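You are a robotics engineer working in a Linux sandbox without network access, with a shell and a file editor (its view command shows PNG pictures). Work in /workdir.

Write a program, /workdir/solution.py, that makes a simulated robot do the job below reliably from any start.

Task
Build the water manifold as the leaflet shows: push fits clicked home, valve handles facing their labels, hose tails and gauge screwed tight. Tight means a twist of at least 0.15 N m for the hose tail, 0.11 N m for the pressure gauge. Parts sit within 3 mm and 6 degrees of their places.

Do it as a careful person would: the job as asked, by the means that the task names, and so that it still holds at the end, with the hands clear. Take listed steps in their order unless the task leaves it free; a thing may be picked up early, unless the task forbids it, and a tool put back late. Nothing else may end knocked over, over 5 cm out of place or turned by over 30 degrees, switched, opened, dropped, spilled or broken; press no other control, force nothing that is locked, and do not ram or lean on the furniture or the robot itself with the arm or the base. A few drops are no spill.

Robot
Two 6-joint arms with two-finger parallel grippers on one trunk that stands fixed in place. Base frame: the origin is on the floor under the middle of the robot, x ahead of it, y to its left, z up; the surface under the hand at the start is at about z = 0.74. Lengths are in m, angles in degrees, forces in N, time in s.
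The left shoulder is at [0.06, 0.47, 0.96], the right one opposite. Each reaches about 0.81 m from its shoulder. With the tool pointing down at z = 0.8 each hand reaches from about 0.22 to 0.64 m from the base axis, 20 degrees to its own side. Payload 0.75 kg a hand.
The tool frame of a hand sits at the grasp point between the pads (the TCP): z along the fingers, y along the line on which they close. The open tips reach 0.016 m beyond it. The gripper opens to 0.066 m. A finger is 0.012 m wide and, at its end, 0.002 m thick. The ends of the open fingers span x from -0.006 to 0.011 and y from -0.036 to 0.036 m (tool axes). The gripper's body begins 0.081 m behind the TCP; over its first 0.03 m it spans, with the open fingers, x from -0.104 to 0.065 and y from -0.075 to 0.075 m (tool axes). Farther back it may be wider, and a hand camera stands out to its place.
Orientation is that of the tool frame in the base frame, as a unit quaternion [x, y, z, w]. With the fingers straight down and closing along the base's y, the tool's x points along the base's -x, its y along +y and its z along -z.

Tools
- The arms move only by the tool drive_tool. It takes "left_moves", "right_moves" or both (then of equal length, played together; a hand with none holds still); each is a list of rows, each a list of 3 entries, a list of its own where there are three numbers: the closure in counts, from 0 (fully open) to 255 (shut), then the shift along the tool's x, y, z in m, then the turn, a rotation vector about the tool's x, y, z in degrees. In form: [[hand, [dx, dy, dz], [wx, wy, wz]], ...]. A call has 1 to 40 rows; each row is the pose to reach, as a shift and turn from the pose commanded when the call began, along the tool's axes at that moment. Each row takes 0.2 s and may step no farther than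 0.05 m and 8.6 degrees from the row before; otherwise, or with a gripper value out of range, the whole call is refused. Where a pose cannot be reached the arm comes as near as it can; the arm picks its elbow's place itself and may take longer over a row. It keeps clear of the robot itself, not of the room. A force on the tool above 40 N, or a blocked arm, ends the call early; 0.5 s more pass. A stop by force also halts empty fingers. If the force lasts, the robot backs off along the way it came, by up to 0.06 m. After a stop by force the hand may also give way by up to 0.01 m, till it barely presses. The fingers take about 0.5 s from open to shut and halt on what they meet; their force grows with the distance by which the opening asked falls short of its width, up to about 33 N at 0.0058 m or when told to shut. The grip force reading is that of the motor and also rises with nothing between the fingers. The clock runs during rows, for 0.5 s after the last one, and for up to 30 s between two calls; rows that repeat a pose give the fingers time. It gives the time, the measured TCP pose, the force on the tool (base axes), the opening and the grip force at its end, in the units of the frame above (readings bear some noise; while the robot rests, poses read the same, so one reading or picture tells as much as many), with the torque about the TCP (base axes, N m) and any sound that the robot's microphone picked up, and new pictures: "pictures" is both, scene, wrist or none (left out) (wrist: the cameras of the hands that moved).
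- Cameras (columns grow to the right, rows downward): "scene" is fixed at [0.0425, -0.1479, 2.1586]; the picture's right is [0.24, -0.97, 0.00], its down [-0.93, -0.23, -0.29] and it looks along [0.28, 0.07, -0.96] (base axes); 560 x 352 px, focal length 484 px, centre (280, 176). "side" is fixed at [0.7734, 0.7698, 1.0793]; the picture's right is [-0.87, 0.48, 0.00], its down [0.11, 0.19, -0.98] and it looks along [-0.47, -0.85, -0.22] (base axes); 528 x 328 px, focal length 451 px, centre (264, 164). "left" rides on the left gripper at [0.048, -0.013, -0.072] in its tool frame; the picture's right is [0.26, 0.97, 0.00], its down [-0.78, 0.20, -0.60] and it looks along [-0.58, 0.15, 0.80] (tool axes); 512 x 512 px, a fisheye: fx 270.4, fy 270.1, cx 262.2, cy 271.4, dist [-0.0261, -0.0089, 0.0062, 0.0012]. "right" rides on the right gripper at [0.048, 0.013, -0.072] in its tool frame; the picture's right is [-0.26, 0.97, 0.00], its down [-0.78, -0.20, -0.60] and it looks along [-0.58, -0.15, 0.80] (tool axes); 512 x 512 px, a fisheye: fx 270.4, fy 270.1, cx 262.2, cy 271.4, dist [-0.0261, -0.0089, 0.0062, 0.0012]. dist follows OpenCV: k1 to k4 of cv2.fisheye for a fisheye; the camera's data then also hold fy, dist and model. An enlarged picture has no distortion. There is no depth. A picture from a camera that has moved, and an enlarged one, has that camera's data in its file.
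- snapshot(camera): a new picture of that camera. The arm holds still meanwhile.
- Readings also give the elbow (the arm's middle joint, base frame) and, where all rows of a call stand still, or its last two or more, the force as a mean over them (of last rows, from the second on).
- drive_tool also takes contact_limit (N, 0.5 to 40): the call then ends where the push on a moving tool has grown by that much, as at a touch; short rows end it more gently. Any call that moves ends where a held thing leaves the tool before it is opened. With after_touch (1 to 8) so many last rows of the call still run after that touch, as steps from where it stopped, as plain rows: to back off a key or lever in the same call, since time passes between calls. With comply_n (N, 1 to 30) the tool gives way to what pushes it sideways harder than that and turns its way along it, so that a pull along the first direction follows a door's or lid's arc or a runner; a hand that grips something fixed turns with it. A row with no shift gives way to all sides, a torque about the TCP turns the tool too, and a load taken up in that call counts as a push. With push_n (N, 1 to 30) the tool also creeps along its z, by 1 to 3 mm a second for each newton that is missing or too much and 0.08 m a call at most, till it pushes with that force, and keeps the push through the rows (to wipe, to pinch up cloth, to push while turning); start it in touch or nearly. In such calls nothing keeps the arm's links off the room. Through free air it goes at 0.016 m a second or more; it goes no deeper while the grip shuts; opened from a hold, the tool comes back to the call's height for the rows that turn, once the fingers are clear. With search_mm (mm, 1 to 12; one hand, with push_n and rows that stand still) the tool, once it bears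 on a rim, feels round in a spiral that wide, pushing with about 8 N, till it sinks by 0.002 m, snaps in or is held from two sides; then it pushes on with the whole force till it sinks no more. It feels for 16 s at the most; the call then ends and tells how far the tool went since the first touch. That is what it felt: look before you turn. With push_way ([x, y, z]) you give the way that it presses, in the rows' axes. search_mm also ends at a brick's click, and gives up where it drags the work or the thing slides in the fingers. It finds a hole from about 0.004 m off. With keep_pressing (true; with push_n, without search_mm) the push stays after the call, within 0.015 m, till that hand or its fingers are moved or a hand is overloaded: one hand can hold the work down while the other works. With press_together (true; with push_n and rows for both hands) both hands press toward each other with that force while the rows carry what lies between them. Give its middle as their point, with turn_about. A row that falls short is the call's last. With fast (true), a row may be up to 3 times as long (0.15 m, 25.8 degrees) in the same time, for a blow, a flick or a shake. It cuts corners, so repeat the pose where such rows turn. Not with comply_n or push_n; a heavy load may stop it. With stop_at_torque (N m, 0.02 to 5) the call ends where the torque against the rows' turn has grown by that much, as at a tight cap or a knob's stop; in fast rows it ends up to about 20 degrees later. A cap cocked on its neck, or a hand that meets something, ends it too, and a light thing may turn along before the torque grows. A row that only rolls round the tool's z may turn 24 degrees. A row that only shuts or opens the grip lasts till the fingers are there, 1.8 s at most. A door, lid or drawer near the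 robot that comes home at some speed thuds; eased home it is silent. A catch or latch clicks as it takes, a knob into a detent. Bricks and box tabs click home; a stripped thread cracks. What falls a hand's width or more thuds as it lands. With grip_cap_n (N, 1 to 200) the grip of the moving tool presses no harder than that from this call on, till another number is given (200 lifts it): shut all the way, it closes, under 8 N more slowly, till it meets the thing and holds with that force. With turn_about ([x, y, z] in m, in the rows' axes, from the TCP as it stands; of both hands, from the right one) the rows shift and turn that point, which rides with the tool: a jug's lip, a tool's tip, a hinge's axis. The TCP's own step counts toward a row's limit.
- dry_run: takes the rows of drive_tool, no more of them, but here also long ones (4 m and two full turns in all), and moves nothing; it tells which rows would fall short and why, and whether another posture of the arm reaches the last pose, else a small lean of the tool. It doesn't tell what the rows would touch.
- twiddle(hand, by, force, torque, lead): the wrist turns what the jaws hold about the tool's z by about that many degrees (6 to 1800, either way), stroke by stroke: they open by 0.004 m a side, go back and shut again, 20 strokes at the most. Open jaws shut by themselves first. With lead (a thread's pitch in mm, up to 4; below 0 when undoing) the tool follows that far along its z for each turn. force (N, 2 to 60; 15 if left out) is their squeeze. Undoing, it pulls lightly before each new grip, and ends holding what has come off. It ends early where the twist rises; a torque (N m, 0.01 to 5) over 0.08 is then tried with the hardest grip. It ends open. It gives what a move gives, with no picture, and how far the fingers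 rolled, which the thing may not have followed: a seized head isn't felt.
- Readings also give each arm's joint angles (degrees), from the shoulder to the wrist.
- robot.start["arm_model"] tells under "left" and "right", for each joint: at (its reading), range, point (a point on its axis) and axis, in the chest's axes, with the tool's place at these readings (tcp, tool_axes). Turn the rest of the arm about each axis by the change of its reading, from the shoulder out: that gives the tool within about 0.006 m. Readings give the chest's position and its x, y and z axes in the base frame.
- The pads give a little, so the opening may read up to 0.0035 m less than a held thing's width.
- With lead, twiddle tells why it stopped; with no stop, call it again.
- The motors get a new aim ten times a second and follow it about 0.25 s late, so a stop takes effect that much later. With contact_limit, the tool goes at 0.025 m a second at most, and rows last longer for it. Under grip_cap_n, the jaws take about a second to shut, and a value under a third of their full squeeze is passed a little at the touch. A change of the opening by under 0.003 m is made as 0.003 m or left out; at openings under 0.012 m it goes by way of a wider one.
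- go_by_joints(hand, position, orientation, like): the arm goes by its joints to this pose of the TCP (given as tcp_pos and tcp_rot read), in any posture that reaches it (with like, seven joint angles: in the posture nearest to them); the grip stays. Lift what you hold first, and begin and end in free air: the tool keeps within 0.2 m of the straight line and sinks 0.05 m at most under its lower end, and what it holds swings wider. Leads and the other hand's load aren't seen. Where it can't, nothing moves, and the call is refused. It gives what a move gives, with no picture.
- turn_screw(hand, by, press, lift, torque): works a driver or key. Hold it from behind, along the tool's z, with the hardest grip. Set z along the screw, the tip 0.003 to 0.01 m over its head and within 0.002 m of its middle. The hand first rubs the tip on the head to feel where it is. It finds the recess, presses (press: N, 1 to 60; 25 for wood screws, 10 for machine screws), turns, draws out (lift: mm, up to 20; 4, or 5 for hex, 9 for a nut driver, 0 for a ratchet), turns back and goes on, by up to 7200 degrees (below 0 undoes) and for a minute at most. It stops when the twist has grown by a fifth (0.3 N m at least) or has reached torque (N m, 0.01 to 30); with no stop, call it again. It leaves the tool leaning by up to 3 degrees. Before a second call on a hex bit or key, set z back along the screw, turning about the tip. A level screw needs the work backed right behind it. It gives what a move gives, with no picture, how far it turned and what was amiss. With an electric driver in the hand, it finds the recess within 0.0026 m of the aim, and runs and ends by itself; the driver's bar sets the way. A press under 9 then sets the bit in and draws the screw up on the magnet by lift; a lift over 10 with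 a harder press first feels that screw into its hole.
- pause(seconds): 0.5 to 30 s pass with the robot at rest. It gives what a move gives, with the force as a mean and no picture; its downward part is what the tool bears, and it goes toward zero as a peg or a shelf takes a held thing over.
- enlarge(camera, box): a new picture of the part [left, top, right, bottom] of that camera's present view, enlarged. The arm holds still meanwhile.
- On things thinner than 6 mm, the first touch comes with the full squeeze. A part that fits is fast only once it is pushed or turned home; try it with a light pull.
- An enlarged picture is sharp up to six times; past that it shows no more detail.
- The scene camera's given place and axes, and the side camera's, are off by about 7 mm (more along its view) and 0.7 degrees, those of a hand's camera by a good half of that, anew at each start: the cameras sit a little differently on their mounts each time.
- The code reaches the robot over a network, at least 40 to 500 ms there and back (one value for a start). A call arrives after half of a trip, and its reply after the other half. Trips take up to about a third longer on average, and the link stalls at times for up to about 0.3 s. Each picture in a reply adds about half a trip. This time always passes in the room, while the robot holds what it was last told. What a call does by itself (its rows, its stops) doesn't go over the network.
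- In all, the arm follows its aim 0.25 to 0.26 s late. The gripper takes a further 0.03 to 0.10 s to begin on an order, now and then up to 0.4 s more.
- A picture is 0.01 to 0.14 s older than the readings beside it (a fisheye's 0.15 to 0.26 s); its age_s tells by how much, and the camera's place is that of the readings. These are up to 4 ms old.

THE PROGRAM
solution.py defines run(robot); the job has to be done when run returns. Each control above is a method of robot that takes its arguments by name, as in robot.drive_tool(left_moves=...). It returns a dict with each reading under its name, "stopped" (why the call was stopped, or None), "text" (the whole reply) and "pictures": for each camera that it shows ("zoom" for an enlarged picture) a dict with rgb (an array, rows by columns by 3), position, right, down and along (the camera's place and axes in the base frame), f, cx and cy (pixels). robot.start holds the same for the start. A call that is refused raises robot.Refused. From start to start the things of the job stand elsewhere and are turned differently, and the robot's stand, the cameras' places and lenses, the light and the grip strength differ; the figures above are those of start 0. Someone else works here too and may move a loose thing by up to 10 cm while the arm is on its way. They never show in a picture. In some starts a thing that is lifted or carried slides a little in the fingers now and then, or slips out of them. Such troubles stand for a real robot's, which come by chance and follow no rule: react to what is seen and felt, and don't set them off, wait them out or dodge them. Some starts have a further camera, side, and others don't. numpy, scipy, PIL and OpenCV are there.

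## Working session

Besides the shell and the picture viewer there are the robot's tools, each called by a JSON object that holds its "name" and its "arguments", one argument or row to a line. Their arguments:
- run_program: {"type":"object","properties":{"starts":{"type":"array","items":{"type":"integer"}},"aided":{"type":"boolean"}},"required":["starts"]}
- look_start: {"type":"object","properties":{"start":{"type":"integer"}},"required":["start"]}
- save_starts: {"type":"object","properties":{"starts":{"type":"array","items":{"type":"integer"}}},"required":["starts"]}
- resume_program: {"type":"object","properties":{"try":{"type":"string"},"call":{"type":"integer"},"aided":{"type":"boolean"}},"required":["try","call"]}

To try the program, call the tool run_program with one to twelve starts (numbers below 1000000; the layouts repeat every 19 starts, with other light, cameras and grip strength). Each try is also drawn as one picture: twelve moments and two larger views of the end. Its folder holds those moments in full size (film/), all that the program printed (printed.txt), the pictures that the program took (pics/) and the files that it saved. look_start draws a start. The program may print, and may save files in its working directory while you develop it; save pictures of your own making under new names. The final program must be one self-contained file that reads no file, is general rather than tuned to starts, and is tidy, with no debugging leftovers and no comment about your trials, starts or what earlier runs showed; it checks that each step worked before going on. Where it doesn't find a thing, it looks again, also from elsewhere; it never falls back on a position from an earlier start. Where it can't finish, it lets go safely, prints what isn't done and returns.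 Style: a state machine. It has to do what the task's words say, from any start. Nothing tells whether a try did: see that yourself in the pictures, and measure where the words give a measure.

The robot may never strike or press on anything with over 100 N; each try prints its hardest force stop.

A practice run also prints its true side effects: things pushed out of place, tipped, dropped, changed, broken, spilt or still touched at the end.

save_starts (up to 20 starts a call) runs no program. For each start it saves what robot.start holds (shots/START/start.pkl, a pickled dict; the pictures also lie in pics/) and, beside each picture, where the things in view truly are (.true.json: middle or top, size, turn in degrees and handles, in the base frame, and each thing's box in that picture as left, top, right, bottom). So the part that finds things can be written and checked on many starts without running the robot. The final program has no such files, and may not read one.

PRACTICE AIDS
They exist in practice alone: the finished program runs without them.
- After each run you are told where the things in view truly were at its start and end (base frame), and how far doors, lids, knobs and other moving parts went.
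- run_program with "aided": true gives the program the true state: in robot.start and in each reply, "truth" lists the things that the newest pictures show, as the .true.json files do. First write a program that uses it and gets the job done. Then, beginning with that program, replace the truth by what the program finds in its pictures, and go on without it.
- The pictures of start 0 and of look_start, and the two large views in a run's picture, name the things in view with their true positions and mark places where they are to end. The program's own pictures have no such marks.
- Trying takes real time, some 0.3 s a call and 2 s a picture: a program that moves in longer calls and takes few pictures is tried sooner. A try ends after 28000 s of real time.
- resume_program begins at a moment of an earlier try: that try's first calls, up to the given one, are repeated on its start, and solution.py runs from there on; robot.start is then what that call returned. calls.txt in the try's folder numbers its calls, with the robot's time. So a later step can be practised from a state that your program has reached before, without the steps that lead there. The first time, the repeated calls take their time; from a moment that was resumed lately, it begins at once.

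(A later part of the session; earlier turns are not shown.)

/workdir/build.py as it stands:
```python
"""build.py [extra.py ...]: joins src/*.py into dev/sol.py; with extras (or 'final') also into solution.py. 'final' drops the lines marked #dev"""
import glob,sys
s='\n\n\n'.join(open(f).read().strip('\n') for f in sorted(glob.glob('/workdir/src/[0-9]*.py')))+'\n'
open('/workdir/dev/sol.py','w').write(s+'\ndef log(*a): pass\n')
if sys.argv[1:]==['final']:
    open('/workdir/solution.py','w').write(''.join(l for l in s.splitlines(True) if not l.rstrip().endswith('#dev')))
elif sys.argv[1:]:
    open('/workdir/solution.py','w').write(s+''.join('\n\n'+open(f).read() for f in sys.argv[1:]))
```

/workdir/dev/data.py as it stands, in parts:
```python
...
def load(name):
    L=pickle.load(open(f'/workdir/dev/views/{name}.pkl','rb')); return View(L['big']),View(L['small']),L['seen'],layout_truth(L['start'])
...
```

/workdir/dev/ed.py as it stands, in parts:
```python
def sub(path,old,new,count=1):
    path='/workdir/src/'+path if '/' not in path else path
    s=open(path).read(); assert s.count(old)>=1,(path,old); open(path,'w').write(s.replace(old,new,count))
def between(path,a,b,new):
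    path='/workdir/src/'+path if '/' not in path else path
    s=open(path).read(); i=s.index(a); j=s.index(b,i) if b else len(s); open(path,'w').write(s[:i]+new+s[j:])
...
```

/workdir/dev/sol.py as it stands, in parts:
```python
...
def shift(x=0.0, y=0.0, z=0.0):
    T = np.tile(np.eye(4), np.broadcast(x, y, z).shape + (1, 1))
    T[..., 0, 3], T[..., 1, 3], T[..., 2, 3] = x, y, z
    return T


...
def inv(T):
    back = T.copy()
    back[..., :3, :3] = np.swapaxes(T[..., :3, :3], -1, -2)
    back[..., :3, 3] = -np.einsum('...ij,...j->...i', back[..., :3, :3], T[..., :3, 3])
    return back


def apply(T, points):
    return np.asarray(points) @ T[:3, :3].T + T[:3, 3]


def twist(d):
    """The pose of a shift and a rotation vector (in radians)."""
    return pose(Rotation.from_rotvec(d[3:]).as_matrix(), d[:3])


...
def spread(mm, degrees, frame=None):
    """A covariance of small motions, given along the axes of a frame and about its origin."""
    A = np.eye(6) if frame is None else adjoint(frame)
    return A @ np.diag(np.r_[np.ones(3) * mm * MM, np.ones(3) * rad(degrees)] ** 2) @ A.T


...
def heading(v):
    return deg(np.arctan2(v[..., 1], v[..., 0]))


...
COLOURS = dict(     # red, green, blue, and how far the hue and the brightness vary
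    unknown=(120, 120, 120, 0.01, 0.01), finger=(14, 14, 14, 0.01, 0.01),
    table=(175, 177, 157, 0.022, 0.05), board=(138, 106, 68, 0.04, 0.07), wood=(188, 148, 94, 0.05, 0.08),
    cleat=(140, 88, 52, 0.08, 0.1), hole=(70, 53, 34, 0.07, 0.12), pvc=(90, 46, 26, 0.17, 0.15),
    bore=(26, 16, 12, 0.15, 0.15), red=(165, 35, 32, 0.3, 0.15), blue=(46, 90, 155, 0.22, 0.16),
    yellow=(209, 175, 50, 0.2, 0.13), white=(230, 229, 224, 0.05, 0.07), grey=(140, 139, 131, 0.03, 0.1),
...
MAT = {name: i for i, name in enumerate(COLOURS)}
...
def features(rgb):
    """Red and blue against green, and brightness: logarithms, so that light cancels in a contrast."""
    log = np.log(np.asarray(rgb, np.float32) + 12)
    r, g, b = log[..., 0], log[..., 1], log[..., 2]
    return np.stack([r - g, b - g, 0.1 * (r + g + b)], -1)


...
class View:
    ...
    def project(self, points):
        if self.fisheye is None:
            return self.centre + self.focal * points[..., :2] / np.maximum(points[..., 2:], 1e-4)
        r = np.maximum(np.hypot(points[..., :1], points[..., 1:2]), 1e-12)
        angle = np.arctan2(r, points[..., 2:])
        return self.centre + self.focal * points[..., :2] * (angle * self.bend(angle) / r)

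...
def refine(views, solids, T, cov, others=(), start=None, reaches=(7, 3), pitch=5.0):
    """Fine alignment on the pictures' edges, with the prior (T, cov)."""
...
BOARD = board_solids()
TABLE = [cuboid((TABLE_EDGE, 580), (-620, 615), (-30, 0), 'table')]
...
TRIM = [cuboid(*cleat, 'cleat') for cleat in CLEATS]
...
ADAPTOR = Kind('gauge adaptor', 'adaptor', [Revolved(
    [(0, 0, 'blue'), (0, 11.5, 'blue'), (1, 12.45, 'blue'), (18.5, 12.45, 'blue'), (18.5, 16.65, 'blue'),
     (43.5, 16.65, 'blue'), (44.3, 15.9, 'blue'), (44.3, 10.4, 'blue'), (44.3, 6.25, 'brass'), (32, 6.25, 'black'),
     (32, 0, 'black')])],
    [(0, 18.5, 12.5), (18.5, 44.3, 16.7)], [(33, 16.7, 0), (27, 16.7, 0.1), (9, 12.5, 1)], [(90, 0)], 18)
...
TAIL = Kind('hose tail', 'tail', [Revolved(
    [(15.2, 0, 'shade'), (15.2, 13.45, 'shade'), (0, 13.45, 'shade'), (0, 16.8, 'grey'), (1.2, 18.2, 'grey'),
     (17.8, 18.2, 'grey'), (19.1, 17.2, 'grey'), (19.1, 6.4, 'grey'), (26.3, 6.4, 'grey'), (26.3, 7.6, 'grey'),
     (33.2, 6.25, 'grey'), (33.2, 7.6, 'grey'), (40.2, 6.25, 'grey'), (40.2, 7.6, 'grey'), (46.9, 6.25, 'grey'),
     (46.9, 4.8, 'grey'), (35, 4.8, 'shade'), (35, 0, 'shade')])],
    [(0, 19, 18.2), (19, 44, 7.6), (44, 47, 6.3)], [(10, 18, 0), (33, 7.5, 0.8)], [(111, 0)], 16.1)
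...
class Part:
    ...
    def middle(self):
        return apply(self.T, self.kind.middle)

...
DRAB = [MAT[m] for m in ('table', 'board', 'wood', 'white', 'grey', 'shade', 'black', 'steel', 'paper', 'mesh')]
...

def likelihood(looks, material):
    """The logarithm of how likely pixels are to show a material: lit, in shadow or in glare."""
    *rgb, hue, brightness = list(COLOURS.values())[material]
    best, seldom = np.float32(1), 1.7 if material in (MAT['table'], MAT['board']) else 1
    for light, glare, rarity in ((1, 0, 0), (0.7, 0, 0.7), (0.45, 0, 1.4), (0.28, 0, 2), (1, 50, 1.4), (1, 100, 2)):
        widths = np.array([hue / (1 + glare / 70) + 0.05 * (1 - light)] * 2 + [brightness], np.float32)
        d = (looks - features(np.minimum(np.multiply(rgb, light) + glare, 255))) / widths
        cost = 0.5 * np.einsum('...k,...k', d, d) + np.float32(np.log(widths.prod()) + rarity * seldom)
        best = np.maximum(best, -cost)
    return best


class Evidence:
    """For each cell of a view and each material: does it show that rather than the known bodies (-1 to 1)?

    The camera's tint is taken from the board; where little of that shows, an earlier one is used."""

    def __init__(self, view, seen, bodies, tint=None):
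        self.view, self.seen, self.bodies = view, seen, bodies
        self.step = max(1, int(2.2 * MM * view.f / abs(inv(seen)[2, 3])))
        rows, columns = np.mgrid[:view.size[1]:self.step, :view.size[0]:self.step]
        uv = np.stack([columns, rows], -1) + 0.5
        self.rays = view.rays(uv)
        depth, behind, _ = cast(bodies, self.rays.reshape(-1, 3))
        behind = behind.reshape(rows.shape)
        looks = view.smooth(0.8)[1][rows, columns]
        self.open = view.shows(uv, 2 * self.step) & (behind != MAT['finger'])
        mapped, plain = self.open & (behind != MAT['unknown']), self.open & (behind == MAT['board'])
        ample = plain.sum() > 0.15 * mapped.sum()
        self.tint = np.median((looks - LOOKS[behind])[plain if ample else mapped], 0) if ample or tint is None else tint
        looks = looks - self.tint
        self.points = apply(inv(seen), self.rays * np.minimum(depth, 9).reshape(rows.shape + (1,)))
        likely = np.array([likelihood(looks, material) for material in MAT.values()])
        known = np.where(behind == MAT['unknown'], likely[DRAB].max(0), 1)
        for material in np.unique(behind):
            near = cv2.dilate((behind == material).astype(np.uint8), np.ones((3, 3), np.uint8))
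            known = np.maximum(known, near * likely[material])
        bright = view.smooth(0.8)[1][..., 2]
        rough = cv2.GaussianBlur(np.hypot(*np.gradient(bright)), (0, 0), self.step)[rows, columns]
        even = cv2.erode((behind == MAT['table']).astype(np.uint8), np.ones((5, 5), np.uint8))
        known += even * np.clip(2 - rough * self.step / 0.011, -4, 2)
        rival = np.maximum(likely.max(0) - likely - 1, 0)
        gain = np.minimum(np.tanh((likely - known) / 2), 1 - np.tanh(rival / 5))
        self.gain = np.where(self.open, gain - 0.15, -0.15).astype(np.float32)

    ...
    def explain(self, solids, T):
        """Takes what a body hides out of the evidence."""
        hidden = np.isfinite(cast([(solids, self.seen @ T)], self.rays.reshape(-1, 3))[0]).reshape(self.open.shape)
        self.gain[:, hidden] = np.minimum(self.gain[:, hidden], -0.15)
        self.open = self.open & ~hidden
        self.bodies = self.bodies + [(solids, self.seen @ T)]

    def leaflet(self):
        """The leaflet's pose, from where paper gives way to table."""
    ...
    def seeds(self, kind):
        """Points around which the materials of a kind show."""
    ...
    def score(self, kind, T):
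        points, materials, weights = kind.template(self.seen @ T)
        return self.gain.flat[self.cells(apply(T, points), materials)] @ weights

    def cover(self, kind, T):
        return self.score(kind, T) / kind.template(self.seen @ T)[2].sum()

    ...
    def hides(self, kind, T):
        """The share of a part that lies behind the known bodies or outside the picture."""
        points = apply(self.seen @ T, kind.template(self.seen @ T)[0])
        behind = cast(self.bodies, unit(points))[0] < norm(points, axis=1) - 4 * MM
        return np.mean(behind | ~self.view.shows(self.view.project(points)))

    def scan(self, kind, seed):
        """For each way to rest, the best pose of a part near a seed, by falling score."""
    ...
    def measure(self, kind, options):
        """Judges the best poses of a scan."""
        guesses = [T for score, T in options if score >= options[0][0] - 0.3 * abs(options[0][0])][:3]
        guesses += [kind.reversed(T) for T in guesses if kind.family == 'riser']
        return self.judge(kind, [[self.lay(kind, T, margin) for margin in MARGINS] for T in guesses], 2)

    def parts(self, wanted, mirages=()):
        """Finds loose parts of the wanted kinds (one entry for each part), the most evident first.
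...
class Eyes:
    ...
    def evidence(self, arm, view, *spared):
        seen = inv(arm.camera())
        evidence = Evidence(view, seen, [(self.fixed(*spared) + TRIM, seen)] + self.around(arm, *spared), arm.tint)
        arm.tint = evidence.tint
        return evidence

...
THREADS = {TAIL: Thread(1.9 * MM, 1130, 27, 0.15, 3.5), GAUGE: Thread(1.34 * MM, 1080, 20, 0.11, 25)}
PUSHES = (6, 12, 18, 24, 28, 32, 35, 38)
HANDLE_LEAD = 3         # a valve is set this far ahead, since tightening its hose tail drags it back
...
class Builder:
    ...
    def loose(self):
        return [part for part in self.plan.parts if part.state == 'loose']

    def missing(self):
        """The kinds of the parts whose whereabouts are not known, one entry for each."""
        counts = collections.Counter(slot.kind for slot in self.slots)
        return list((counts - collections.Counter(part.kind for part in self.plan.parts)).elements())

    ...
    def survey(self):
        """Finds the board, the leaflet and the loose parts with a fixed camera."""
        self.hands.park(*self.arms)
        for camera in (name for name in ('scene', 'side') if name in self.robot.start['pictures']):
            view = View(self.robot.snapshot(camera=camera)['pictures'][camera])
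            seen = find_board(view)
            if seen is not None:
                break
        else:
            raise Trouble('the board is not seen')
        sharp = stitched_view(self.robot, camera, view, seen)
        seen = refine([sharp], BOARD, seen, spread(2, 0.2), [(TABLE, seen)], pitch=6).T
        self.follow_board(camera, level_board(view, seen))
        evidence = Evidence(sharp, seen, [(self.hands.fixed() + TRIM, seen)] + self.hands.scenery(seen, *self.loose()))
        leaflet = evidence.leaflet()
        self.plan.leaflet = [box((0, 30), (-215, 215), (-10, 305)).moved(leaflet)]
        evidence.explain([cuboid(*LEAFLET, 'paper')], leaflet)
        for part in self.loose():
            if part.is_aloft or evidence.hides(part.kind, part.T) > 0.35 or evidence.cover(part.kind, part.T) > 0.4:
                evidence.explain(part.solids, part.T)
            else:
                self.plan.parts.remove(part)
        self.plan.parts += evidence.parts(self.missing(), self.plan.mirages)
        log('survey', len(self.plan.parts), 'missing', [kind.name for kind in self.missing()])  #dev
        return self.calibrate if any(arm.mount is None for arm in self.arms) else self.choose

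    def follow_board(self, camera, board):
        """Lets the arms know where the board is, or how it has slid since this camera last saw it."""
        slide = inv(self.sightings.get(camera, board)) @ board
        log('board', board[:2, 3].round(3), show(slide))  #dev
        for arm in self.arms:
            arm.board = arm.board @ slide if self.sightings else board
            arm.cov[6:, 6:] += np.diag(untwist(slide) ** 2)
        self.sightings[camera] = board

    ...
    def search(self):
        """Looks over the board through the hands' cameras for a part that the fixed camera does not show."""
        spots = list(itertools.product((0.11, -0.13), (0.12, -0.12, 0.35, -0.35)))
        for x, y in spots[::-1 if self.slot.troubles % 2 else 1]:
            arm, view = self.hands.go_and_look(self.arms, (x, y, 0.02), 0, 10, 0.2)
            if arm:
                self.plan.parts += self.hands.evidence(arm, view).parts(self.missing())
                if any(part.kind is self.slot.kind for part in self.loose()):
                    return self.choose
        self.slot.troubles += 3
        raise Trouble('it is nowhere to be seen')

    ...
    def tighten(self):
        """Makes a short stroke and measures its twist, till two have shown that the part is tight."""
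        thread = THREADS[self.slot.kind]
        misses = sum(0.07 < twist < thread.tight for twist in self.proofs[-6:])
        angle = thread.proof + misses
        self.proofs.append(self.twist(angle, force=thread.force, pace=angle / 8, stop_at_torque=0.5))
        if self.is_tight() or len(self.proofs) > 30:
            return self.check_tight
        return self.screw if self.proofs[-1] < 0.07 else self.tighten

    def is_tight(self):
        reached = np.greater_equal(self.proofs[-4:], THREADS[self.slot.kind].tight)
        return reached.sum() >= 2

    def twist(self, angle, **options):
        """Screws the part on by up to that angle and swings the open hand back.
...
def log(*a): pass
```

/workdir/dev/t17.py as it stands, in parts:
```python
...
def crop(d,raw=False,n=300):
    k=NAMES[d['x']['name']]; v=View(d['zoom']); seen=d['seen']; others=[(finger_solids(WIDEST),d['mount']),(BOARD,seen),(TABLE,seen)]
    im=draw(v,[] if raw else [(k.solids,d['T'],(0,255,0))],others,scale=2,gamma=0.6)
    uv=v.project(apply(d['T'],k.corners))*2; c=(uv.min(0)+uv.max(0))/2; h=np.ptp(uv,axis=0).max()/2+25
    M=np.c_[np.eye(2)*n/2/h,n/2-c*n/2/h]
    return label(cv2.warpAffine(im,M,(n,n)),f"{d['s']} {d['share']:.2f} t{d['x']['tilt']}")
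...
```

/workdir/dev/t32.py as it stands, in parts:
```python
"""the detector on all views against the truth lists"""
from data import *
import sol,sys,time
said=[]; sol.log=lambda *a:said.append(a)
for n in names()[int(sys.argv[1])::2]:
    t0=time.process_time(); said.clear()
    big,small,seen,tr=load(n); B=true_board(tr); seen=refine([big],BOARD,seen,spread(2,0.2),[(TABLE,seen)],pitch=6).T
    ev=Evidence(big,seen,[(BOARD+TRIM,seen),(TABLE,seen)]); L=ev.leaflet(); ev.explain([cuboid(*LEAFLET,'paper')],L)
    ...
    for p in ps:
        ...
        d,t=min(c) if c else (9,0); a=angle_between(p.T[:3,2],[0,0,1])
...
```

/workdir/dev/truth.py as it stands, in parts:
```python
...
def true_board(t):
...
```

```bash
cd /workdir/dev && cat > t60.py <<'E'
from data import *
import sol,sys,time
sol.log=lambda *a:None
big,small,seen,tr=load('10'); B=true_board(tr); seen=refine([big],BOARD,seen,spread(2,0.2),[(TABLE,seen)],pitch=6).T
ev=Evidence(big,seen,[(BOARD+TRIM,seen),(TABLE,seen)])
x=[x for x in tr if 'adaptor' in x['name']][0]; c=apply(inv(B),x['centre']); print(c,x['tilt'],ev.tint)
T=shift(*c)@shift(*-ADAPTOR.middle)
uv=big.project(apply(seen,c)).astype(int); crop=big.rgb[uv[1]-45:uv[1]+45,uv[0]-45:uv[0]+45]
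for p in [(0.014,0,0.0443),(0,0.014,0.0443),(-0.014,0,0.0443),(0.008,0,0.0443),(0,0,0.0443),(0,-0.014,0.0443)]:
    u=big.project(apply(seen@T,np.array(p))).astype(int); print(p,big.rgb[u[1],u[0]])
print(ev.cover(ADAPTOR,T),ev.score(ADAPTOR,T))
print([ (s*1000).round() for s in ev.seeds(ADAPTOR)])
o=ev.scan(ADAPTOR,c); print([round(s) for s,_ in o]); m=ev.measure(ADAPTOR,o); print(ev.table)
o=ev.scan(TAIL,c); print([round(s) for s,_ in o]); m=ev.measure(TAIL,o); print(ev.table)
cv2.imwrite('/workdir/pics/a.png',cv2.resize(crop[...,::-1],None,fx=6,fy=6))
E
OMP_NUM_THREADS=1 timeout 500 python t60.py
```

```text
[-0.05 -0.32  0.03] 0 [-0.09  0.08  0.14]
(0.014, 0, 0.0443) [194 235 253]
(0, 0.014, 0.0443) [210 246 255]
(-0.014, 0, 0.0443) [201 243 255]
(0.008, 0, 0.0443) [254 255 242]
(0, 0, 0.0443) [125 152 197]
(0, -0.014, 0.0443) [189 232 253]
-0.2948063714024812 -308.7405515442955
[array([-21., 508.,  -0.]), array([-159.,  312.,   12.]), array([-121.,  424.,   -0.]), array([-152.,  431.,   -0.]), array([ 238., -171.,   -0.]), array([265., -49.,  -0.]), array([259., -75.,  -0.]), array([-94., 436.,  -0.]), array([309.,  -5.,  -0.]), array([ 244., -146.,   -0.])]
[-297, -301, -632]
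[(np.float64(0.58), np.float64(0.88)), (np.float64(0.53), np.float64(0.85)), (np.float64(0.4), np.float64(0.8)), (np.float64(0.32), np.float64(0.76))]
[304, 221, 104]
[(np.float64(1.06), np.float64(0.8)), (np.float64(0.48), np.float64(0.44))]
```

```bash
cd /workdir/dev && cat ed.py && (OMP_NUM_THREADS=1 timeout 570 python t32.py 0 > /tmp/base0.txt 2>&1 & OMP_NUM_THREADS=1 timeout 570 python t32.py 1 > /tmp/base1.txt 2>&1; wait); cat /tmp/base0.txt /tmp/base1.txt | sort -n | cut -c1-200
```

```text
def sub(path,old,new,count=1):
    path='/workdir/src/'+path if '/' not in path else path
    s=open(path).read(); assert s.count(old)>=1,(path,old); open(path,'w').write(s.replace(old,new,count))
def between(path,a,b,new):
    path='/workdir/src/'+path if '/' not in path else path
    s=open(path).read(); i=s.index(a); j=s.index(b,i) if b else len(s); open(path,'w').write(s[:i]+new+s[j:])
G,SH,F,M,A,P,S,H,B='00_geometry.py 10_shapes.py 20_fitting.py 30_models.py 40_arm.py 50_planning.py 60_survey.py 70_hands.py 80_builder.py'.split()
0 10s [200.  89.] 0.78 0.55 []
1 14s [213.   0.] 0.51 0.36 []
2 12s [184.  96.] 0.69 0.42 []
3 17s [192. -48.] 0.56 0.45 ['yellow riser MISSING', 'blue valve MISSING']
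4 13s [208. -16.] 0.69 0.52 []
5 15s [213. -31.] 0.7 0.5 ['pressure gauge 4mm 2/15 alt0']
6 8s [221. -48.] 0.74 0.52 []
7 8s [221. -16.] 0.71 0.58 []
8 8s [200.  72.] 0.76 0.66 []
9 8s [203.  17.] 0.68 0.52 []
10 7s [ 147. -138.] 0.73 0.27 ['gauge adaptor MISSING', 'hose tail 225mm 3/134 alt0']
11 7s [197.  17.] 0.65 0.54 []
13 8s [189. -48.] 0.66 0.45 ['strainer washer 1mm 70/83 alt1']
14 12s [208. 112.] 0.76 0.47 ['pressure gauge 13mm 19/0 alt1']
16 11s [189. -48.] 0.53 0.49 ['pressure gauge 5mm 2/18 alt0']
17 7s [ 179. -103.] 0.65 0.43 []
21 8s [181.  96.] 0.72 0.38 []
40 13s [184.  96.] 0.72 0.39 []
1007 8s [197.  89.] 0.8 0.59 []
1008 10s [213.   0.] 0.53 0.62 []
1010 9s [195. -55.] 0.63 0.34 ['hose tail 6mm 98/86 alt1']
1011 8s [205. -16.] 0.82 0.56 []
1012 8s [216. -40.] 0.68 0.62 ['pressure gauge 4mm 2/15 alt0']
1013 8s [221. -55.] 0.75 0.53 []
1016 7s [208.  17.] 0.8 0.6 []
1020 8s [192. -48.] 0.66 0.35 ['strainer washer 8mm 66/83 alt1']
1023 12s [189. -48.] 0.69 0.55 ['pressure gauge 5mm 2/18 alt1']
1024 12s [ 176. -112.] 0.57 0.59 []
1026 12s [197.  89.] 0.8 0.59 []
2002 9s [221. -16.] 0.73 0.55 []
2005 13s [227. -16.] 0.7 0.16 []
2006 10s [195.  17.] 0.58 0.6 []
2007 8s [208. -79.] 0.55 0.52 []
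2009 10s [208. 112.] 0.77 0.55 []
2010 17s [216.  56.] 0.74 0.41 []
2013 14s [184.  96.] 0.72 0.55 []
```

```bash
cd /workdir && PYTHONPATH=dev python - <<'E'
from ed import *
between(S,"def likelihood(","class Evidence",'''def likelihood(looks, material, tint):
    """The logarithm of how likely pixels are to show a material, lit, in shadow or in glare, through that tint."""
    *rgb, hue, brightness = list(COLOURS.values())[material]
    best, seldom = np.float32(1), 1.7 if material in (MAT['table'], MAT['board']) else 1
    gain = np.exp((10 * tint[2] - tint[0] - tint[1]) / 3 + np.array([tint[0], 0, tint[1]]))
    for light, glare, rarity in ((1, 0, 0), (0.7, 0, 0.7), (0.45, 0, 1.4), (0.28, 0, 2), (1, 50, 1.4), (1, 100, 2)):
        widths = np.array([hue / (1 + glare / 70) + 0.05 * (1 - light)] * 2 + [brightness], np.float32)
        d = (looks - features(np.minimum((np.multiply(rgb, light) + glare + 12) * gain - 12, 255))) / widths
        cost = 0.5 * np.einsum('...k,...k', d, d) + np.float32(np.log(widths.prod()) + rarity * seldom)
        best = np.maximum(best, -cost)
    return best


''')
sub(S,"        looks = looks - self.tint\n","")
sub(S,"likelihood(looks, material) for","likelihood(looks, material, self.tint) for")
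E
python build.py; cd dev; OMP_NUM_THREADS=1 timeout 500 python t60.py; (OMP_NUM_THREADS=1 timeout 570 python t32.py 0 > /tmp/n0.txt 2>&1 & OMP_NUM_THREADS=1 timeout 570 python t32.py 1 > /tmp/n1.txt 2>&1; wait); cat /tmp/n0.txt /tmp/n1.txt | sort -n | cut -c1-200; python - <<'E'
import json,glob
for f in glob.glob('/workdir/shots/10/pics/*.true.json'):
    for x in json.load(open(f))['things']:
        if 'leaf' in x['name'] or 'pipe' == x['name'][-4:] and 'mani' in x['name']: print(x)
E
```

```text
[-0.05 -0.32  0.03] 0 [-0.09  0.08  0.14]
(0.014, 0, 0.0443) [194 235 253]
(0, 0.014, 0.0443) [210 246 255]
(-0.014, 0, 0.0443) [201 243 255]
(0.008, 0, 0.0443) [254 255 242]
(0, 0, 0.0443) [125 152 197]
(0, -0.014, 0.0443) [189 232 253]
0.1633656111424384 171.08717375252368
[array([-21., 508.,  -0.]), array([-159.,  312.,   12.]), array([ -57., -328.,   24.]), array([-118.,  424.,   -0.]), array([-149.,  431.,   -0.]), array([310.,  -8.,  -0.]), array([ 238., -171.,   -0.]), array([ -75., -311.,   24.]), array([  6., 493.,  -0.]), array([266., -48.,  -0.])]
[196, 115, -187]
[(np.float64(1.06), np.float64(0.88)), (np.float64(1.0), np.float64(0.85))]
[330, 149, 67]
[(np.float64(1.08), np.float64(0.8))]
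0 10s [200.  89.] 0.79 0.55 []
1 11s [213.   0.] 0.51 0.36 []
2 15s [184.  96.] 0.69 0.42 []
3 25s [192. -48.] 0.56 0.45 ['yellow riser MISSING', 'blue valve MISSING']
4 11s [208. -16.] 0.69 0.52 []
5 17s [213. -31.] 0.7 0.51 ['pressure gauge 4mm 2/15 alt0']
6 9s [221. -48.] 0.74 0.52 []
7 11s [221. -16.] 0.71 0.5 ['pressure gauge MISSING']
8 10s [200.  72.] 0.76 0.66 []
9 9s [203.  17.] 0.68 0.52 []
10 9s [144.  24.] 0.82 0.26 ['gauge adaptor MISSING', 'hose tail MISSING', 'pressure gauge MISSING', 'hose tail 225mm 3/134 alt1']
11 11s [197.  17.] 0.65 0.35 []
13 13s [189. -48.] 0.66 0.25 ['strainer washer 1mm 70/83 alt1']
14 9s [208. 112.] 0.76 0.43 ['pressure gauge 13mm 19/0 alt1']
16 14s [189. -48.] 0.53 0.49 ['pressure gauge 5mm 2/18 alt0']
17 7s [ 179. -103.] 0.65 0.43 []
21 9s [181.  96.] 0.72 0.39 []
40 14s [184.  96.] 0.72 0.39 []
1007 13s [197.  89.] 0.8 0.6 []
1008 14s [213.   0.] 0.53 0.62 []
1010 10s [195. -55.] 0.63 0.31 ['hose tail 6mm 98/86 alt1']
1011 9s [205. -16.] 0.82 0.56 []
1012 10s [216. -40.] 0.68 0.62 ['pressure gauge 4mm 2/15 alt0']
1013 12s [221. -55.] 0.75 0.54 []
1016 11s [208.  17.] 0.8 0.6 []
1020 11s [192. -48.] 0.66 0.34 ['strainer washer 8mm 66/83 alt1']
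1023 17s [189. -48.] 0.69 0.55 ['pressure gauge 5mm 2/18 alt1']
1024 13s [ 176. -112.] 0.57 0.57 []
1026 11s [197.  89.] 0.8 0.55 []
2002 10s [221. -16.] 0.73 0.32 []
2005 11s [227. -16.] 0.7 0.18 []
2006 10s [195.  17.] 0.58 0.54 []
2007 9s [208. -79.] 0.55 0.52 []
2009 9s [208. 112.] 0.77 0.43 []
2010 12s [216.  56.] 0.74 0.41 []
2013 10s [184.  96.] 0.72 0.54 []
{'name': 'manifold pipe', 'centre': [0.515, 0.06, 0.786], 'size': [0.38, 0.11, 0.068], 'yaw': -90.0, 'tilt': 0, 'foot_top_z': [0.752, 0.82], 'box': [219, 112, 348, 200]}
{'name': 'manifold pipe', 'centre': [0.515, 0.06, 0.786], 'size': [0.38, 0.11, 0.068], 'yaw': -90.0, 'tilt': 0, 'foot_top_z': [0.752, 0.82], 'box': [226, 167, 339, 274]}
{'name': 'manifold pipe', 'centre': [0.515, 0.06, 0.786], 'size': [0.38, 0.11, 0.068], 'yaw': -90.0, 'tilt': 0, 'foot_top_z': [0.752, 0.82], 'box': [248, 165, 501, 293]}
{'name': 'manifold pipe', 'centre': [0.515, 0.06, 0.786], 'size': [0.38, 0.11, 0.068], 'yaw': -90.0, 'tilt': 0, 'foot_top_z': [0.752, 0.82], 'box': [26, 150, 232, 270]}
```

```bash
cd /workdir && cp pics/a.png pics/crop.png && grep -h "standing gauge adaptor" runs/028_start{0,1,3,7}/log.txt | cut -c1-60; python dev/at.py 4 0.6 $(for s in 0 1 3 7; do t=$(grep -h "standing gauge adaptor" runs/028_start$s/log.txt | head -1 | awk '{print $1}'); echo 028_start$s:$t; done) && python - <<'E'
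import cv2,numpy as np
a=cv2.imread('/workdir/pics/a.png'); c=cv2.imread('/workdir/pics/crop.png'); c=cv2.resize(c,(a.shape[0],a.shape[0])); cv2.imwrite('/workdir/pics/a.png',np.hstack([c,a]))
E
```

```text
 177.9   standing gauge adaptor [0.86] True 0 [ 0.1 -0.1  0.
 228.5   standing gauge adaptor [0.83] True 0 [-0.2 -0.  -0.
 228.7   standing gauge adaptor [0.83] True 0 [-0.3  0.2 -0.
 178.7   standing gauge adaptor [0.91] True 0 [-0.   0.3  0.
```

View /workdir/pics/a.png

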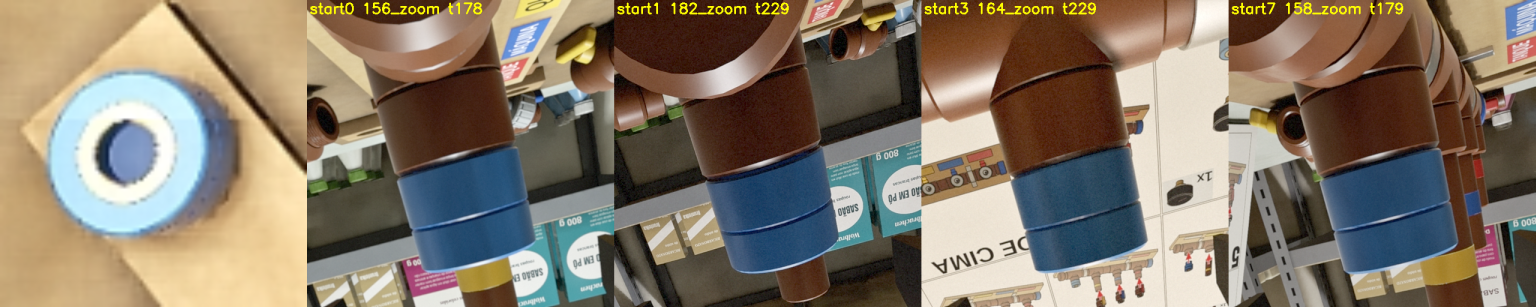

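```bash
cd /workdir && PYTHONPATH=dev python - <<'E'
from ed import *
sub(S,"""        d = (looks - features(np.minimum((np.multiply(rgb, light) + glare + 12) * gain - 12, 255))) / widths
""","""        colour = (np.minimum(np.multiply(rgb, light) + glare, 255) + 12) * gain - 12
        d = (looks - features(colour if material in DRAB else np.minimum(colour, 255))) / widths
""")
sub(M,"""(32, 6.25, 'black'),
     (32, 0, 'black')])]""","""(32, 6.25, 'black'),
     (32, 0, 'blue')])]""")
between(B,"        for part in self.loose():\n            if part.is_aloft or evidence.hides","        log('survey'","        self.take_stock(evidence, self.loose(), self.plan.mirages)\n")
sub(B,"    def follow_board(self",'''    def take_stock(self, evidence, doubted, mirages=()):
        """Forgets those of the doubted parts that should show and do not, and finds what is missing."""
        for part in doubted:
            if part.is_aloft or evidence.hides(part.kind, part.T) > 0.35 or evidence.cover(part.kind, part.T) > 0.4:
                evidence.explain(part.solids, part.T)
            else:
                self.plan.parts.remove(part)
        self.plan.parts += evidence.parts(self.missing(), mirages)

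    def follow_board(self''')
sub(B,"""                self.plan.parts += self.hands.evidence(arm, view).parts(self.missing())
""","""                near = [part for part in self.loose() if np.abs(part.middle[:2] - (x, y)).max() < 0.13]
                self.take_stock(self.hands.evidence(arm, view, *near), near)
""")
sub(B,"""        misses = sum(0.07 < twist < thread.tight for twist in self.proofs[-6:])
""","""        misses = sum(0.07 < twist < thread.tight + TWIST_MARGIN for twist in self.proofs[-6:])
""")
sub(B,'''        """Makes a short stroke and measures its twist, till two have shown that the part is tight."""''','''        """Makes a short stroke and measures its twist, till the strokes have shown that the part is tight."""''')
between(B,"        reached = np.greater_equal(","    def twist(",'''        """Whether two of the last strokes were tight by a margin, or four were tight at all."""
        excess = np.array(self.proofs[-6:]) - THREADS[self.slot.kind].tight
        return (excess >= TWIST_MARGIN).sum() >= 2 or (excess >= 0).sum() >= 4

''')
sub(B,"PUSHES = (","TWIST_MARGIN = 0.025    # for the scatter in a measured twist\nPUSHES = (")
E
python build.py; cd dev; OMP_NUM_THREADS=1 timeout 500 python t60.py | tail -5; (OMP_NUM_THREADS=1 timeout 570 python t32.py 0 > /tmp/n0.txt 2>&1 & OMP_NUM_THREADS=1 timeout 570 python t32.py 1 > /tmp/n1.txt 2>&1; wait); cat /tmp/n0.txt /tmp/n1.txt | sort -n | grep -v "\[\]" | cut -c1-200
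```

```text
[array([-21., 508.,  -0.]), array([-159.,  312.,   12.]), array([ -59., -330.,   24.]), array([-118.,  424.,   -0.]), array([-149.,  431.,   -0.]), array([ -63., -306.,   24.]), array([266., -52.,  -0.]), array([ 237., -170.,   -0.]), array([310.,  -6.,  -0.]), array([258., -78.,  -0.])]
[249, 194, -125]
[(np.float64(1.08), np.float64(0.85)), (np.float64(1.03), np.float64(0.82)), (np.float64(0.87), np.float64(0.8)), (np.float64(0.82), np.float64(0.76))]
[304, 221, 104]
[(np.float64(1.06), np.float64(0.8)), (np.float64(0.48), np.float64(0.44))]
3 21s [192. -48.] 0.56 0.45 ['yellow riser MISSING', 'blue valve MISSING']
5 10s [213. -31.] 0.7 0.5 ['pressure gauge 4mm 2/15 alt0']
13 9s [189. -48.] 0.66 0.45 ['strainer washer 1mm 70/83 alt1']
14 9s [208. 112.] 0.76 0.47 ['pressure gauge 13mm 19/0 alt1']
16 16s [189. -48.] 0.53 0.49 ['pressure gauge 5mm 2/18 alt0']
1010 8s [195. -55.] 0.63 0.29 ['hose tail 6mm 98/86 alt1']
1012 9s [216. -40.] 0.68 0.62 ['pressure gauge 4mm 2/15 alt0']
1020 9s [192. -48.] 0.66 0.35 ['strainer washer 8mm 66/83 alt1']
1023 16s [189. -48.] 0.69 0.55 ['pressure gauge 5mm 2/18 alt1']
```

```bash
cd /workdir && sed -n 1,249p src/40_arm.py
```

```text
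# ---------------------------------------------------------------------------------- the arms
SHOULDER = dict(left=(0.06, 0.47, 0.96), right=(0.06, -0.47, 0.96))
UPPER_ARM, FOREARM, HAND_LENGTH = (0.06, 0.0, 0.3), 0.3, 0.1997
LOWEST = np.array([-40, -60, 30, -170, -100, -170])      # joint angles that the program keeps within
HIGHEST = np.array([85, 68, 152, 170, 115, 170])
LEAST_PITCH = 9                                          # the wrist is singular at zero
MOST_ROWS = 40
COMPLIANCE = np.array([0.13, 0.13, 0.11, 0.65, 0.35, 0.65])      # degrees per N m


def joint_frames(side, q):
    """The frames of the six joints and of the tool, in the base frame."""
    s = -1 if side == 'left' else 1
    q = np.moveaxis(np.asarray(q, float), -1, 0)
    links = (shift(*SHOULDER[side]) @ rz(s * q[0]), ry(q[1]), shift(*UPPER_ARM) @ ry(q[2] - 90),
             shift(FOREARM) @ rx(s * q[3]), ry(q[4]), rx(s * q[5]), shift(HAND_LENGTH) @ ry(90))
    return list(itertools.accumulate(links, np.matmul))


def forward(side, q):
    return joint_frames(side, q)[-1]


def inverse(side, T, flipped=False):
    """The joint angles for tool poses (NaN where out of reach); flipped bends the wrist the other way."""
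    s = -1 if side == 'left' else 1
    wrist = T[..., :3, 3] - HAND_LENGTH * T[..., :3, 2] - SHOULDER[side]
    azimuth, out, far = heading(wrist), np.hypot(wrist[..., 0], wrist[..., 1]), norm(wrist, axis=-1)
    upper, offset = norm(UPPER_ARM), deg(np.arctan2(UPPER_ARM[0], UPPER_ARM[2]))
    with np.errstate(invalid='ignore'):
        rise = np.arccos((upper ** 2 + far ** 2 - FOREARM ** 2) / (2 * upper * far))
        bend = np.arccos((far ** 2 - upper ** 2 - FOREARM ** 2) / (2 * upper * FOREARM))
    shoulder, elbow = deg(np.arctan2(out, wrist[..., 2]) - rise) - offset, deg(bend) + offset
    M = ry(90 - shoulder - elbow) @ rz(-azimuth) @ T @ ry(-90)
    way = np.where(flipped, -1, 1)
    return np.stack([s * azimuth, shoulder, elbow, s * deg(np.arctan2(way * M[..., 1, 0], -way * M[..., 2, 0])),
                     way * deg(np.arccos(np.clip(M[..., 0, 0], -1, 1))),
                     s * deg(np.arctan2(way * M[..., 0, 1], way * M[..., 0, 2]))], -1)


def jacobian(side, q, point=None):
    """How a point of the hand (the TCP if none) moves and turns with each joint, per radian."""
    s = -1 if side == 'left' else 1
    frames = np.array(joint_frames(side, q))
    axes = frames[np.arange(6), :3, [2, 1, 1, 0, 1, 0]] * np.array([s, 1, 1, s, 1, s])[:, None]
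    point = frames[6, :3, 3] if point is None else point
    return np.hstack([np.cross(axes, point - frames[:6, :3, 3]), axes]).T


def gravity_torques(side, q):
    frames = joint_frames(side, q)
    shoulder, elbow, wrist = (frames[k][:3, 3] for k in (0, 2, 3))
    masses = ((0.8, (shoulder + elbow) / 2, 2), (0.75, (elbow + wrist) / 2, 3),
              (1.0, wrist + 0.08 * frames[6][:3, 2], 6))
    return sum(-9.81 * kg * jacobian(side, q, at)[2] * (np.arange(6) < joints) for kg, at, joints in masses)


class Trouble(Exception):
    """A step did not go as planned; the state machine recovers from it."""


class Arm:
    """One arm: its calibration against the board, and moves that make up for sag and friction."""

    def __init__(self, robot, side, board):
        self.robot, self.side = robot, side
        self.board = board                  # the board's pose, as this arm finds it
        self.offsets = np.zeros(6)          # true joint angles less the readings
        self.cov = np.diag(np.r_[rad([1.5, 1.5, 1.5, 2.5, 2.5, 4]), 0.02, 0.02, 0.004, rad([0.1, 0.1, 0.8])] ** 2)
        self.mount = None                   # the tool's pose in the hand camera's frame
        self.tint = None                    # that camera's colour cast
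        self.bias = np.zeros(6)             # the lag of each joint that the model of sag and friction misses
        self.closure, self.squeeze, self.heard = 0, 200, ''
        self.take(robot.start)
        self.at_rest()

    def at_rest(self):
        """Takes the motors' command to be what holds the arm where it is, as it is after any stop."""
        self.way = np.zeros(6)
        self.command = self.q + self.lead(self.q, self.way)

    def take(self, reply):
        """Notes the readings of a reply. The tool's pose reads finer than the joints, so both are used."""
        side = self.side
        q = np.delete(np.array(reply[side + '_joint angles'], float), 2)
        T = forward(side, q)
        turned = Rotation.from_quat(reply[side + '_tcp_rot']) * Rotation.from_matrix(T[:3, :3].T)
        weight = 1 / np.array([1e-4] * 3 + [6e-4] * 3)
        A = jacobian(side, q) * weight[:, None]
        miss = np.r_[reply[side + '_tcp_pos'] - T[:3, 3], turned.as_rotvec()] * weight
        self.q = q + deg(np.linalg.solve(A.T @ A + np.eye(6) / rad(0.035) ** 2, A.T @ miss))
        self.opening = reply[side + '_opening']
        back = self.board[:3, :3].T
        self.force = back @ reply.get(side + '_mean force', reply[side + '_ft_force'])
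        self.torque = back @ reply[side + '_ft_torque']
        self.reply = reply
        self.heard += ' '.join(re.findall('^heard:.*', reply['text'], re.MULTILINE))
        return reply

    def tool(self, q=None):
        """The tool's true pose on the board."""
        return inv(self.board) @ forward(self.side, (self.q if q is None else q) + self.offsets)

    def camera(self):
        return self.tool() @ inv(self.mount)

    def joints(self, T, flipped=None):
        """The joint readings at which the tool truly has the poses T."""
        return inverse(self.side, self.board @ T, self.q[4] < 0 if flipped is None else flipped) - self.offsets

    def sight(self):
        """How the board would seem to move with each error of the calibration."""
        J = jacobian(self.side, self.q + self.offsets, np.zeros(3))
        return np.hstack([-adjoint(inv(self.board)) @ J, np.eye(6)])

    def slack(self):
        """What the calibration cannot explain, as a motion of the board."""
        return spread(0.5, 0.25, self.tool() @ shift(z=-0.1))

    def board_doubt(self):
        H = self.sight()
        return H @ self.cov @ H.T + self.slack()

    def calibrate(self, fit):
        """Learns from a fit of the board in this arm's camera."""
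        H = self.sight()
        gain = self.cov @ H.T @ np.linalg.inv(self.board_doubt() + fit.cov)
        step = gain @ untwist(self.camera() @ fit.T)
        self.offsets = self.offsets + deg(step[:6])
        self.board = self.board @ twist(step[6:])
        self.cov = self.cov - gain @ H @ self.cov
        self.cov[6:, 6:] += spread([0.25, 0.25, 0], [0, 0, 0.04])      # the board is loose

    def lead(self, q, way, wrench=None):
        """How far the command must run ahead of joints that move that way, with that wrench on the work."""
        torque = gravity_torques(self.side, q)
        if wrench is not None:
            R = self.board[:3, :3]
            torque = torque - jacobian(self.side, q).T @ np.r_[R @ wrench[:3], R @ wrench[3:]]
        friction = np.array([0.1, 0.2, 0.33, 0.24, 0.22, 0.24]) + [0, 0.075, 0, 0, 0, 0] * np.abs(torque)
        return self.bias + [0, -0.15, 0, 0, -0.07, 0] - COMPLIANCE * torque + way * friction

    def go(self, q, splits=3):
        """Goes by the joints, in free air; where the robot finds no such way, in shorter legs."""
        way = np.clip(self.way + (q - self.q) / 0.05, -1, 1)
        command = q + self.lead(q, way) - self.bias / 2
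        aim = forward(self.side, command)
        try:
            self.take(self.robot.go_by_joints(
                hand=self.side, position=aim[:3, 3].tolist(), like=np.insert(command, 2, 0).tolist(),
                orientation=Rotation.from_matrix(aim[:3, :3]).as_quat().tolist()))
            self.command, self.way, self.bias = command, way, self.bias / 2
        except self.robot.Refused as refusal:
            log('REFUSED', splits, self.side, self.q.round(), q.round(), refusal)  #dev
            if splits:
                stops = self.q + np.outer((0.5, 0.35, 0.65), q - self.q)
                self.go(max(stops, key=lambda stop: min(abs(stop[4]), LEAST_PITCH)), splits - 1)
                self.go(q, splits - 1)
            elif q[4] * self.q[4] > 0:
                self.follow([q])
        self.check_arrival(q)

    def glide(self, q):
        """Goes the same way gently, in rows; these cannot pass a straight wrist."""
        n = int(np.ceil((np.abs(q - self.q) / [3, 3, 3, 6, 6, 6]).max()))
        path = np.linspace(self.q, q, n + 1)[1:]
        straight = np.flatnonzero(np.abs(path[:-1, 4]) < LEAST_PITCH)
        if len(straight):
            self.follow(path[:straight[0]])
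            self.go(path[straight[-1] + 1])
            path = path[straight[-1] + 2:]
        self.follow(path)
        self.check_arrival(q)

    def check_arrival(self, q):
        if self.reply['stopped'] or np.abs(self.q - q).max() > 5:
            self.at_rest()
            raise Trouble(f'the {self.side} arm did not get where it was sent')

    def send(self, commands, **options):
        """Plays joint commands as rows of drive_tool, with more rows between those too far apart."""
        steps = []
        for before, command in zip([self.command] + list(commands), commands):
            poses = forward(self.side, np.linspace(before, command, 9))
            d = np.array([untwist(T) for T in inv(poses[:-1]) @ poses[1:]]) * 8
            n = 1 + int(max(norm(d[:, :3], axis=1).max() / 0.04, deg(norm(d[:, 3:], axis=1)).max() / 7.5))
            steps += list(np.linspace(before, command, n + 1)[1:])
        pictures = options.pop('pictures', 'none')
        while steps:
            moves = [untwist(T) for T in inv(forward(self.side, self.command)) @ forward(self.side, steps[:MOST_ROWS])]
            moves = list(itertools.takewhile(lambda d: norm(d[3:]) < rad(150), moves))
            rows = [[self.closure, d[:3].tolist(), deg(d[3:]).tolist()] for d in moves]
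            try:
                self.take(self.robot.drive_tool(**{self.side + '_moves': rows}, **options, grip_cap_n=self.squeeze,
                                                pictures=pictures if len(rows) == len(steps) else 'none'))
            except self.robot.Refused as refusal:
                raise Trouble(f'the {self.side} arm refused a move: {refusal}')
            self.command, steps = steps[len(rows) - 1], steps[len(rows):]
            if self.reply['stopped']:
                self.at_rest()
                break
        return self.reply

    def follow(self, path, hold=0, wrench=None, joints=6, **options):
        """Follows joint angles, one row each; only so many joints from the shoulder get a new command.

        With a wrench it works against something, and a stop is no trouble."""
        if not len(path):
            return
        if not np.isfinite(path).all():
            raise Trouble(f'the {self.side} arm cannot reach there')
        commands, before, start = [], self.q, self.q
        for q in path:
            self.way = np.clip(self.way + (q - before) / 0.04, -1, 1)
            commands.append(np.where(np.arange(6) < joints, q + self.lead(q, self.way, wrench), self.command))
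            before = q
        stopped = self.send(commands + commands[-1:] * hold, **options)['stopped']
        if wrench is None:
            if stopped:
                raise Trouble(f'the {self.side} arm was {stopped}')
            asked = (np.abs(self.way) > 0.9) & (np.abs(path[-1] - start) > 0.04) & (np.arange(6) < joints)
            gain = np.array([0.6, 0.6, 0.6, 0.15, 0.5, 0.15])
            self.bias += asked * gain * np.clip(path[-1] - self.q, -0.4, 0.4)

    def line(self, goal, pace=0.02, **options):
        """Moves the tool straight to a pose, by the pace in each row."""
        start = self.tool()
        d = untwist(inv(start) @ goal)
        n = int(max(1, np.ceil(norm(d[:3]) / pace), np.ceil(deg(norm(d[3:])) / 5)))
        self.follow(self.joints(np.array([start @ twist(d * k / n) for k in range(1, n + 1)])), **options)

    def settle(self, point, goal, within=0.6 * MM, tries=4):
        """Brings a point of the hand (tool frame) to the goal, with the large joints alone."""
        for _ in range(tries):
            here = apply(self.tool(), point)
            if norm((goal - here) * [1, 1, 0.6]) < within:
                break
            J = jacobian(self.side, self.q + self.offsets, apply(self.board, here))[:3, :3]
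            step = deg(np.linalg.solve(J, self.board[:3, :3] @ (goal - here)))
            self.follow([self.q + np.r_[step, 0, 0, 0]], joints=3)
        return goal - apply(self.tool(), point)

    def grip(self, opening, squeeze=None, hold=0, **options):
        """Moves the fingers only."""
        self.closure = int(np.clip(255 * (1 - opening / WIDEST), 0, 255))
        self.squeeze = squeeze or self.squeeze
        return self.send([self.command] * (1 + hold), **options)
```

```bash
cd /workdir/dev && cat > t61.py <<'E'
from data import *
import sol,sys,time
sol.log=lambda *a:None
ims=[]
for n in sys.argv[1:]:
    big,small,seen,tr=load(n); seen=refine([big],BOARD,seen,spread(2,0.2),[(TABLE,seen)],pitch=6).T
    ev=Evidence(big,seen,[(BOARD+TRIM,seen),(TABLE,seen)]); L=ev.leaflet(); print(n,(L[:2,3]*1000).round(),heading(L[:3,1])-90)
    im=small.rgb[...,::-1].copy(); im=cv2.resize(im,None,fx=1.3,fy=1.3)
    c=np.array([(0,-.212,0),(0,.212,0),(0,.212,.302),(0,-.212,.302)]); uv=small.project(apply(seen@L,c))*1.3
    cv2.polylines(im,[uv.astype(np.int32)],True,(0,0,255),1); cv2.putText(im,n,(4,22),0,0.8,(0,255,255),2); ims.append(im)
cv2.imwrite('/workdir/pics/a.png',np.vstack([np.hstack(ims[i:i+2]) for i in range(0,len(ims),2)]))
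E
OMP_NUM_THREADS=1 python t61.py 10 17 1024 14
```

```text
10 [147. -96.] 0.0
17 [ 179. -103.] -1.7999999999999972
1024 [ 176. -112.] 0.0
14 [208. 112.] -7.200000000000003
```

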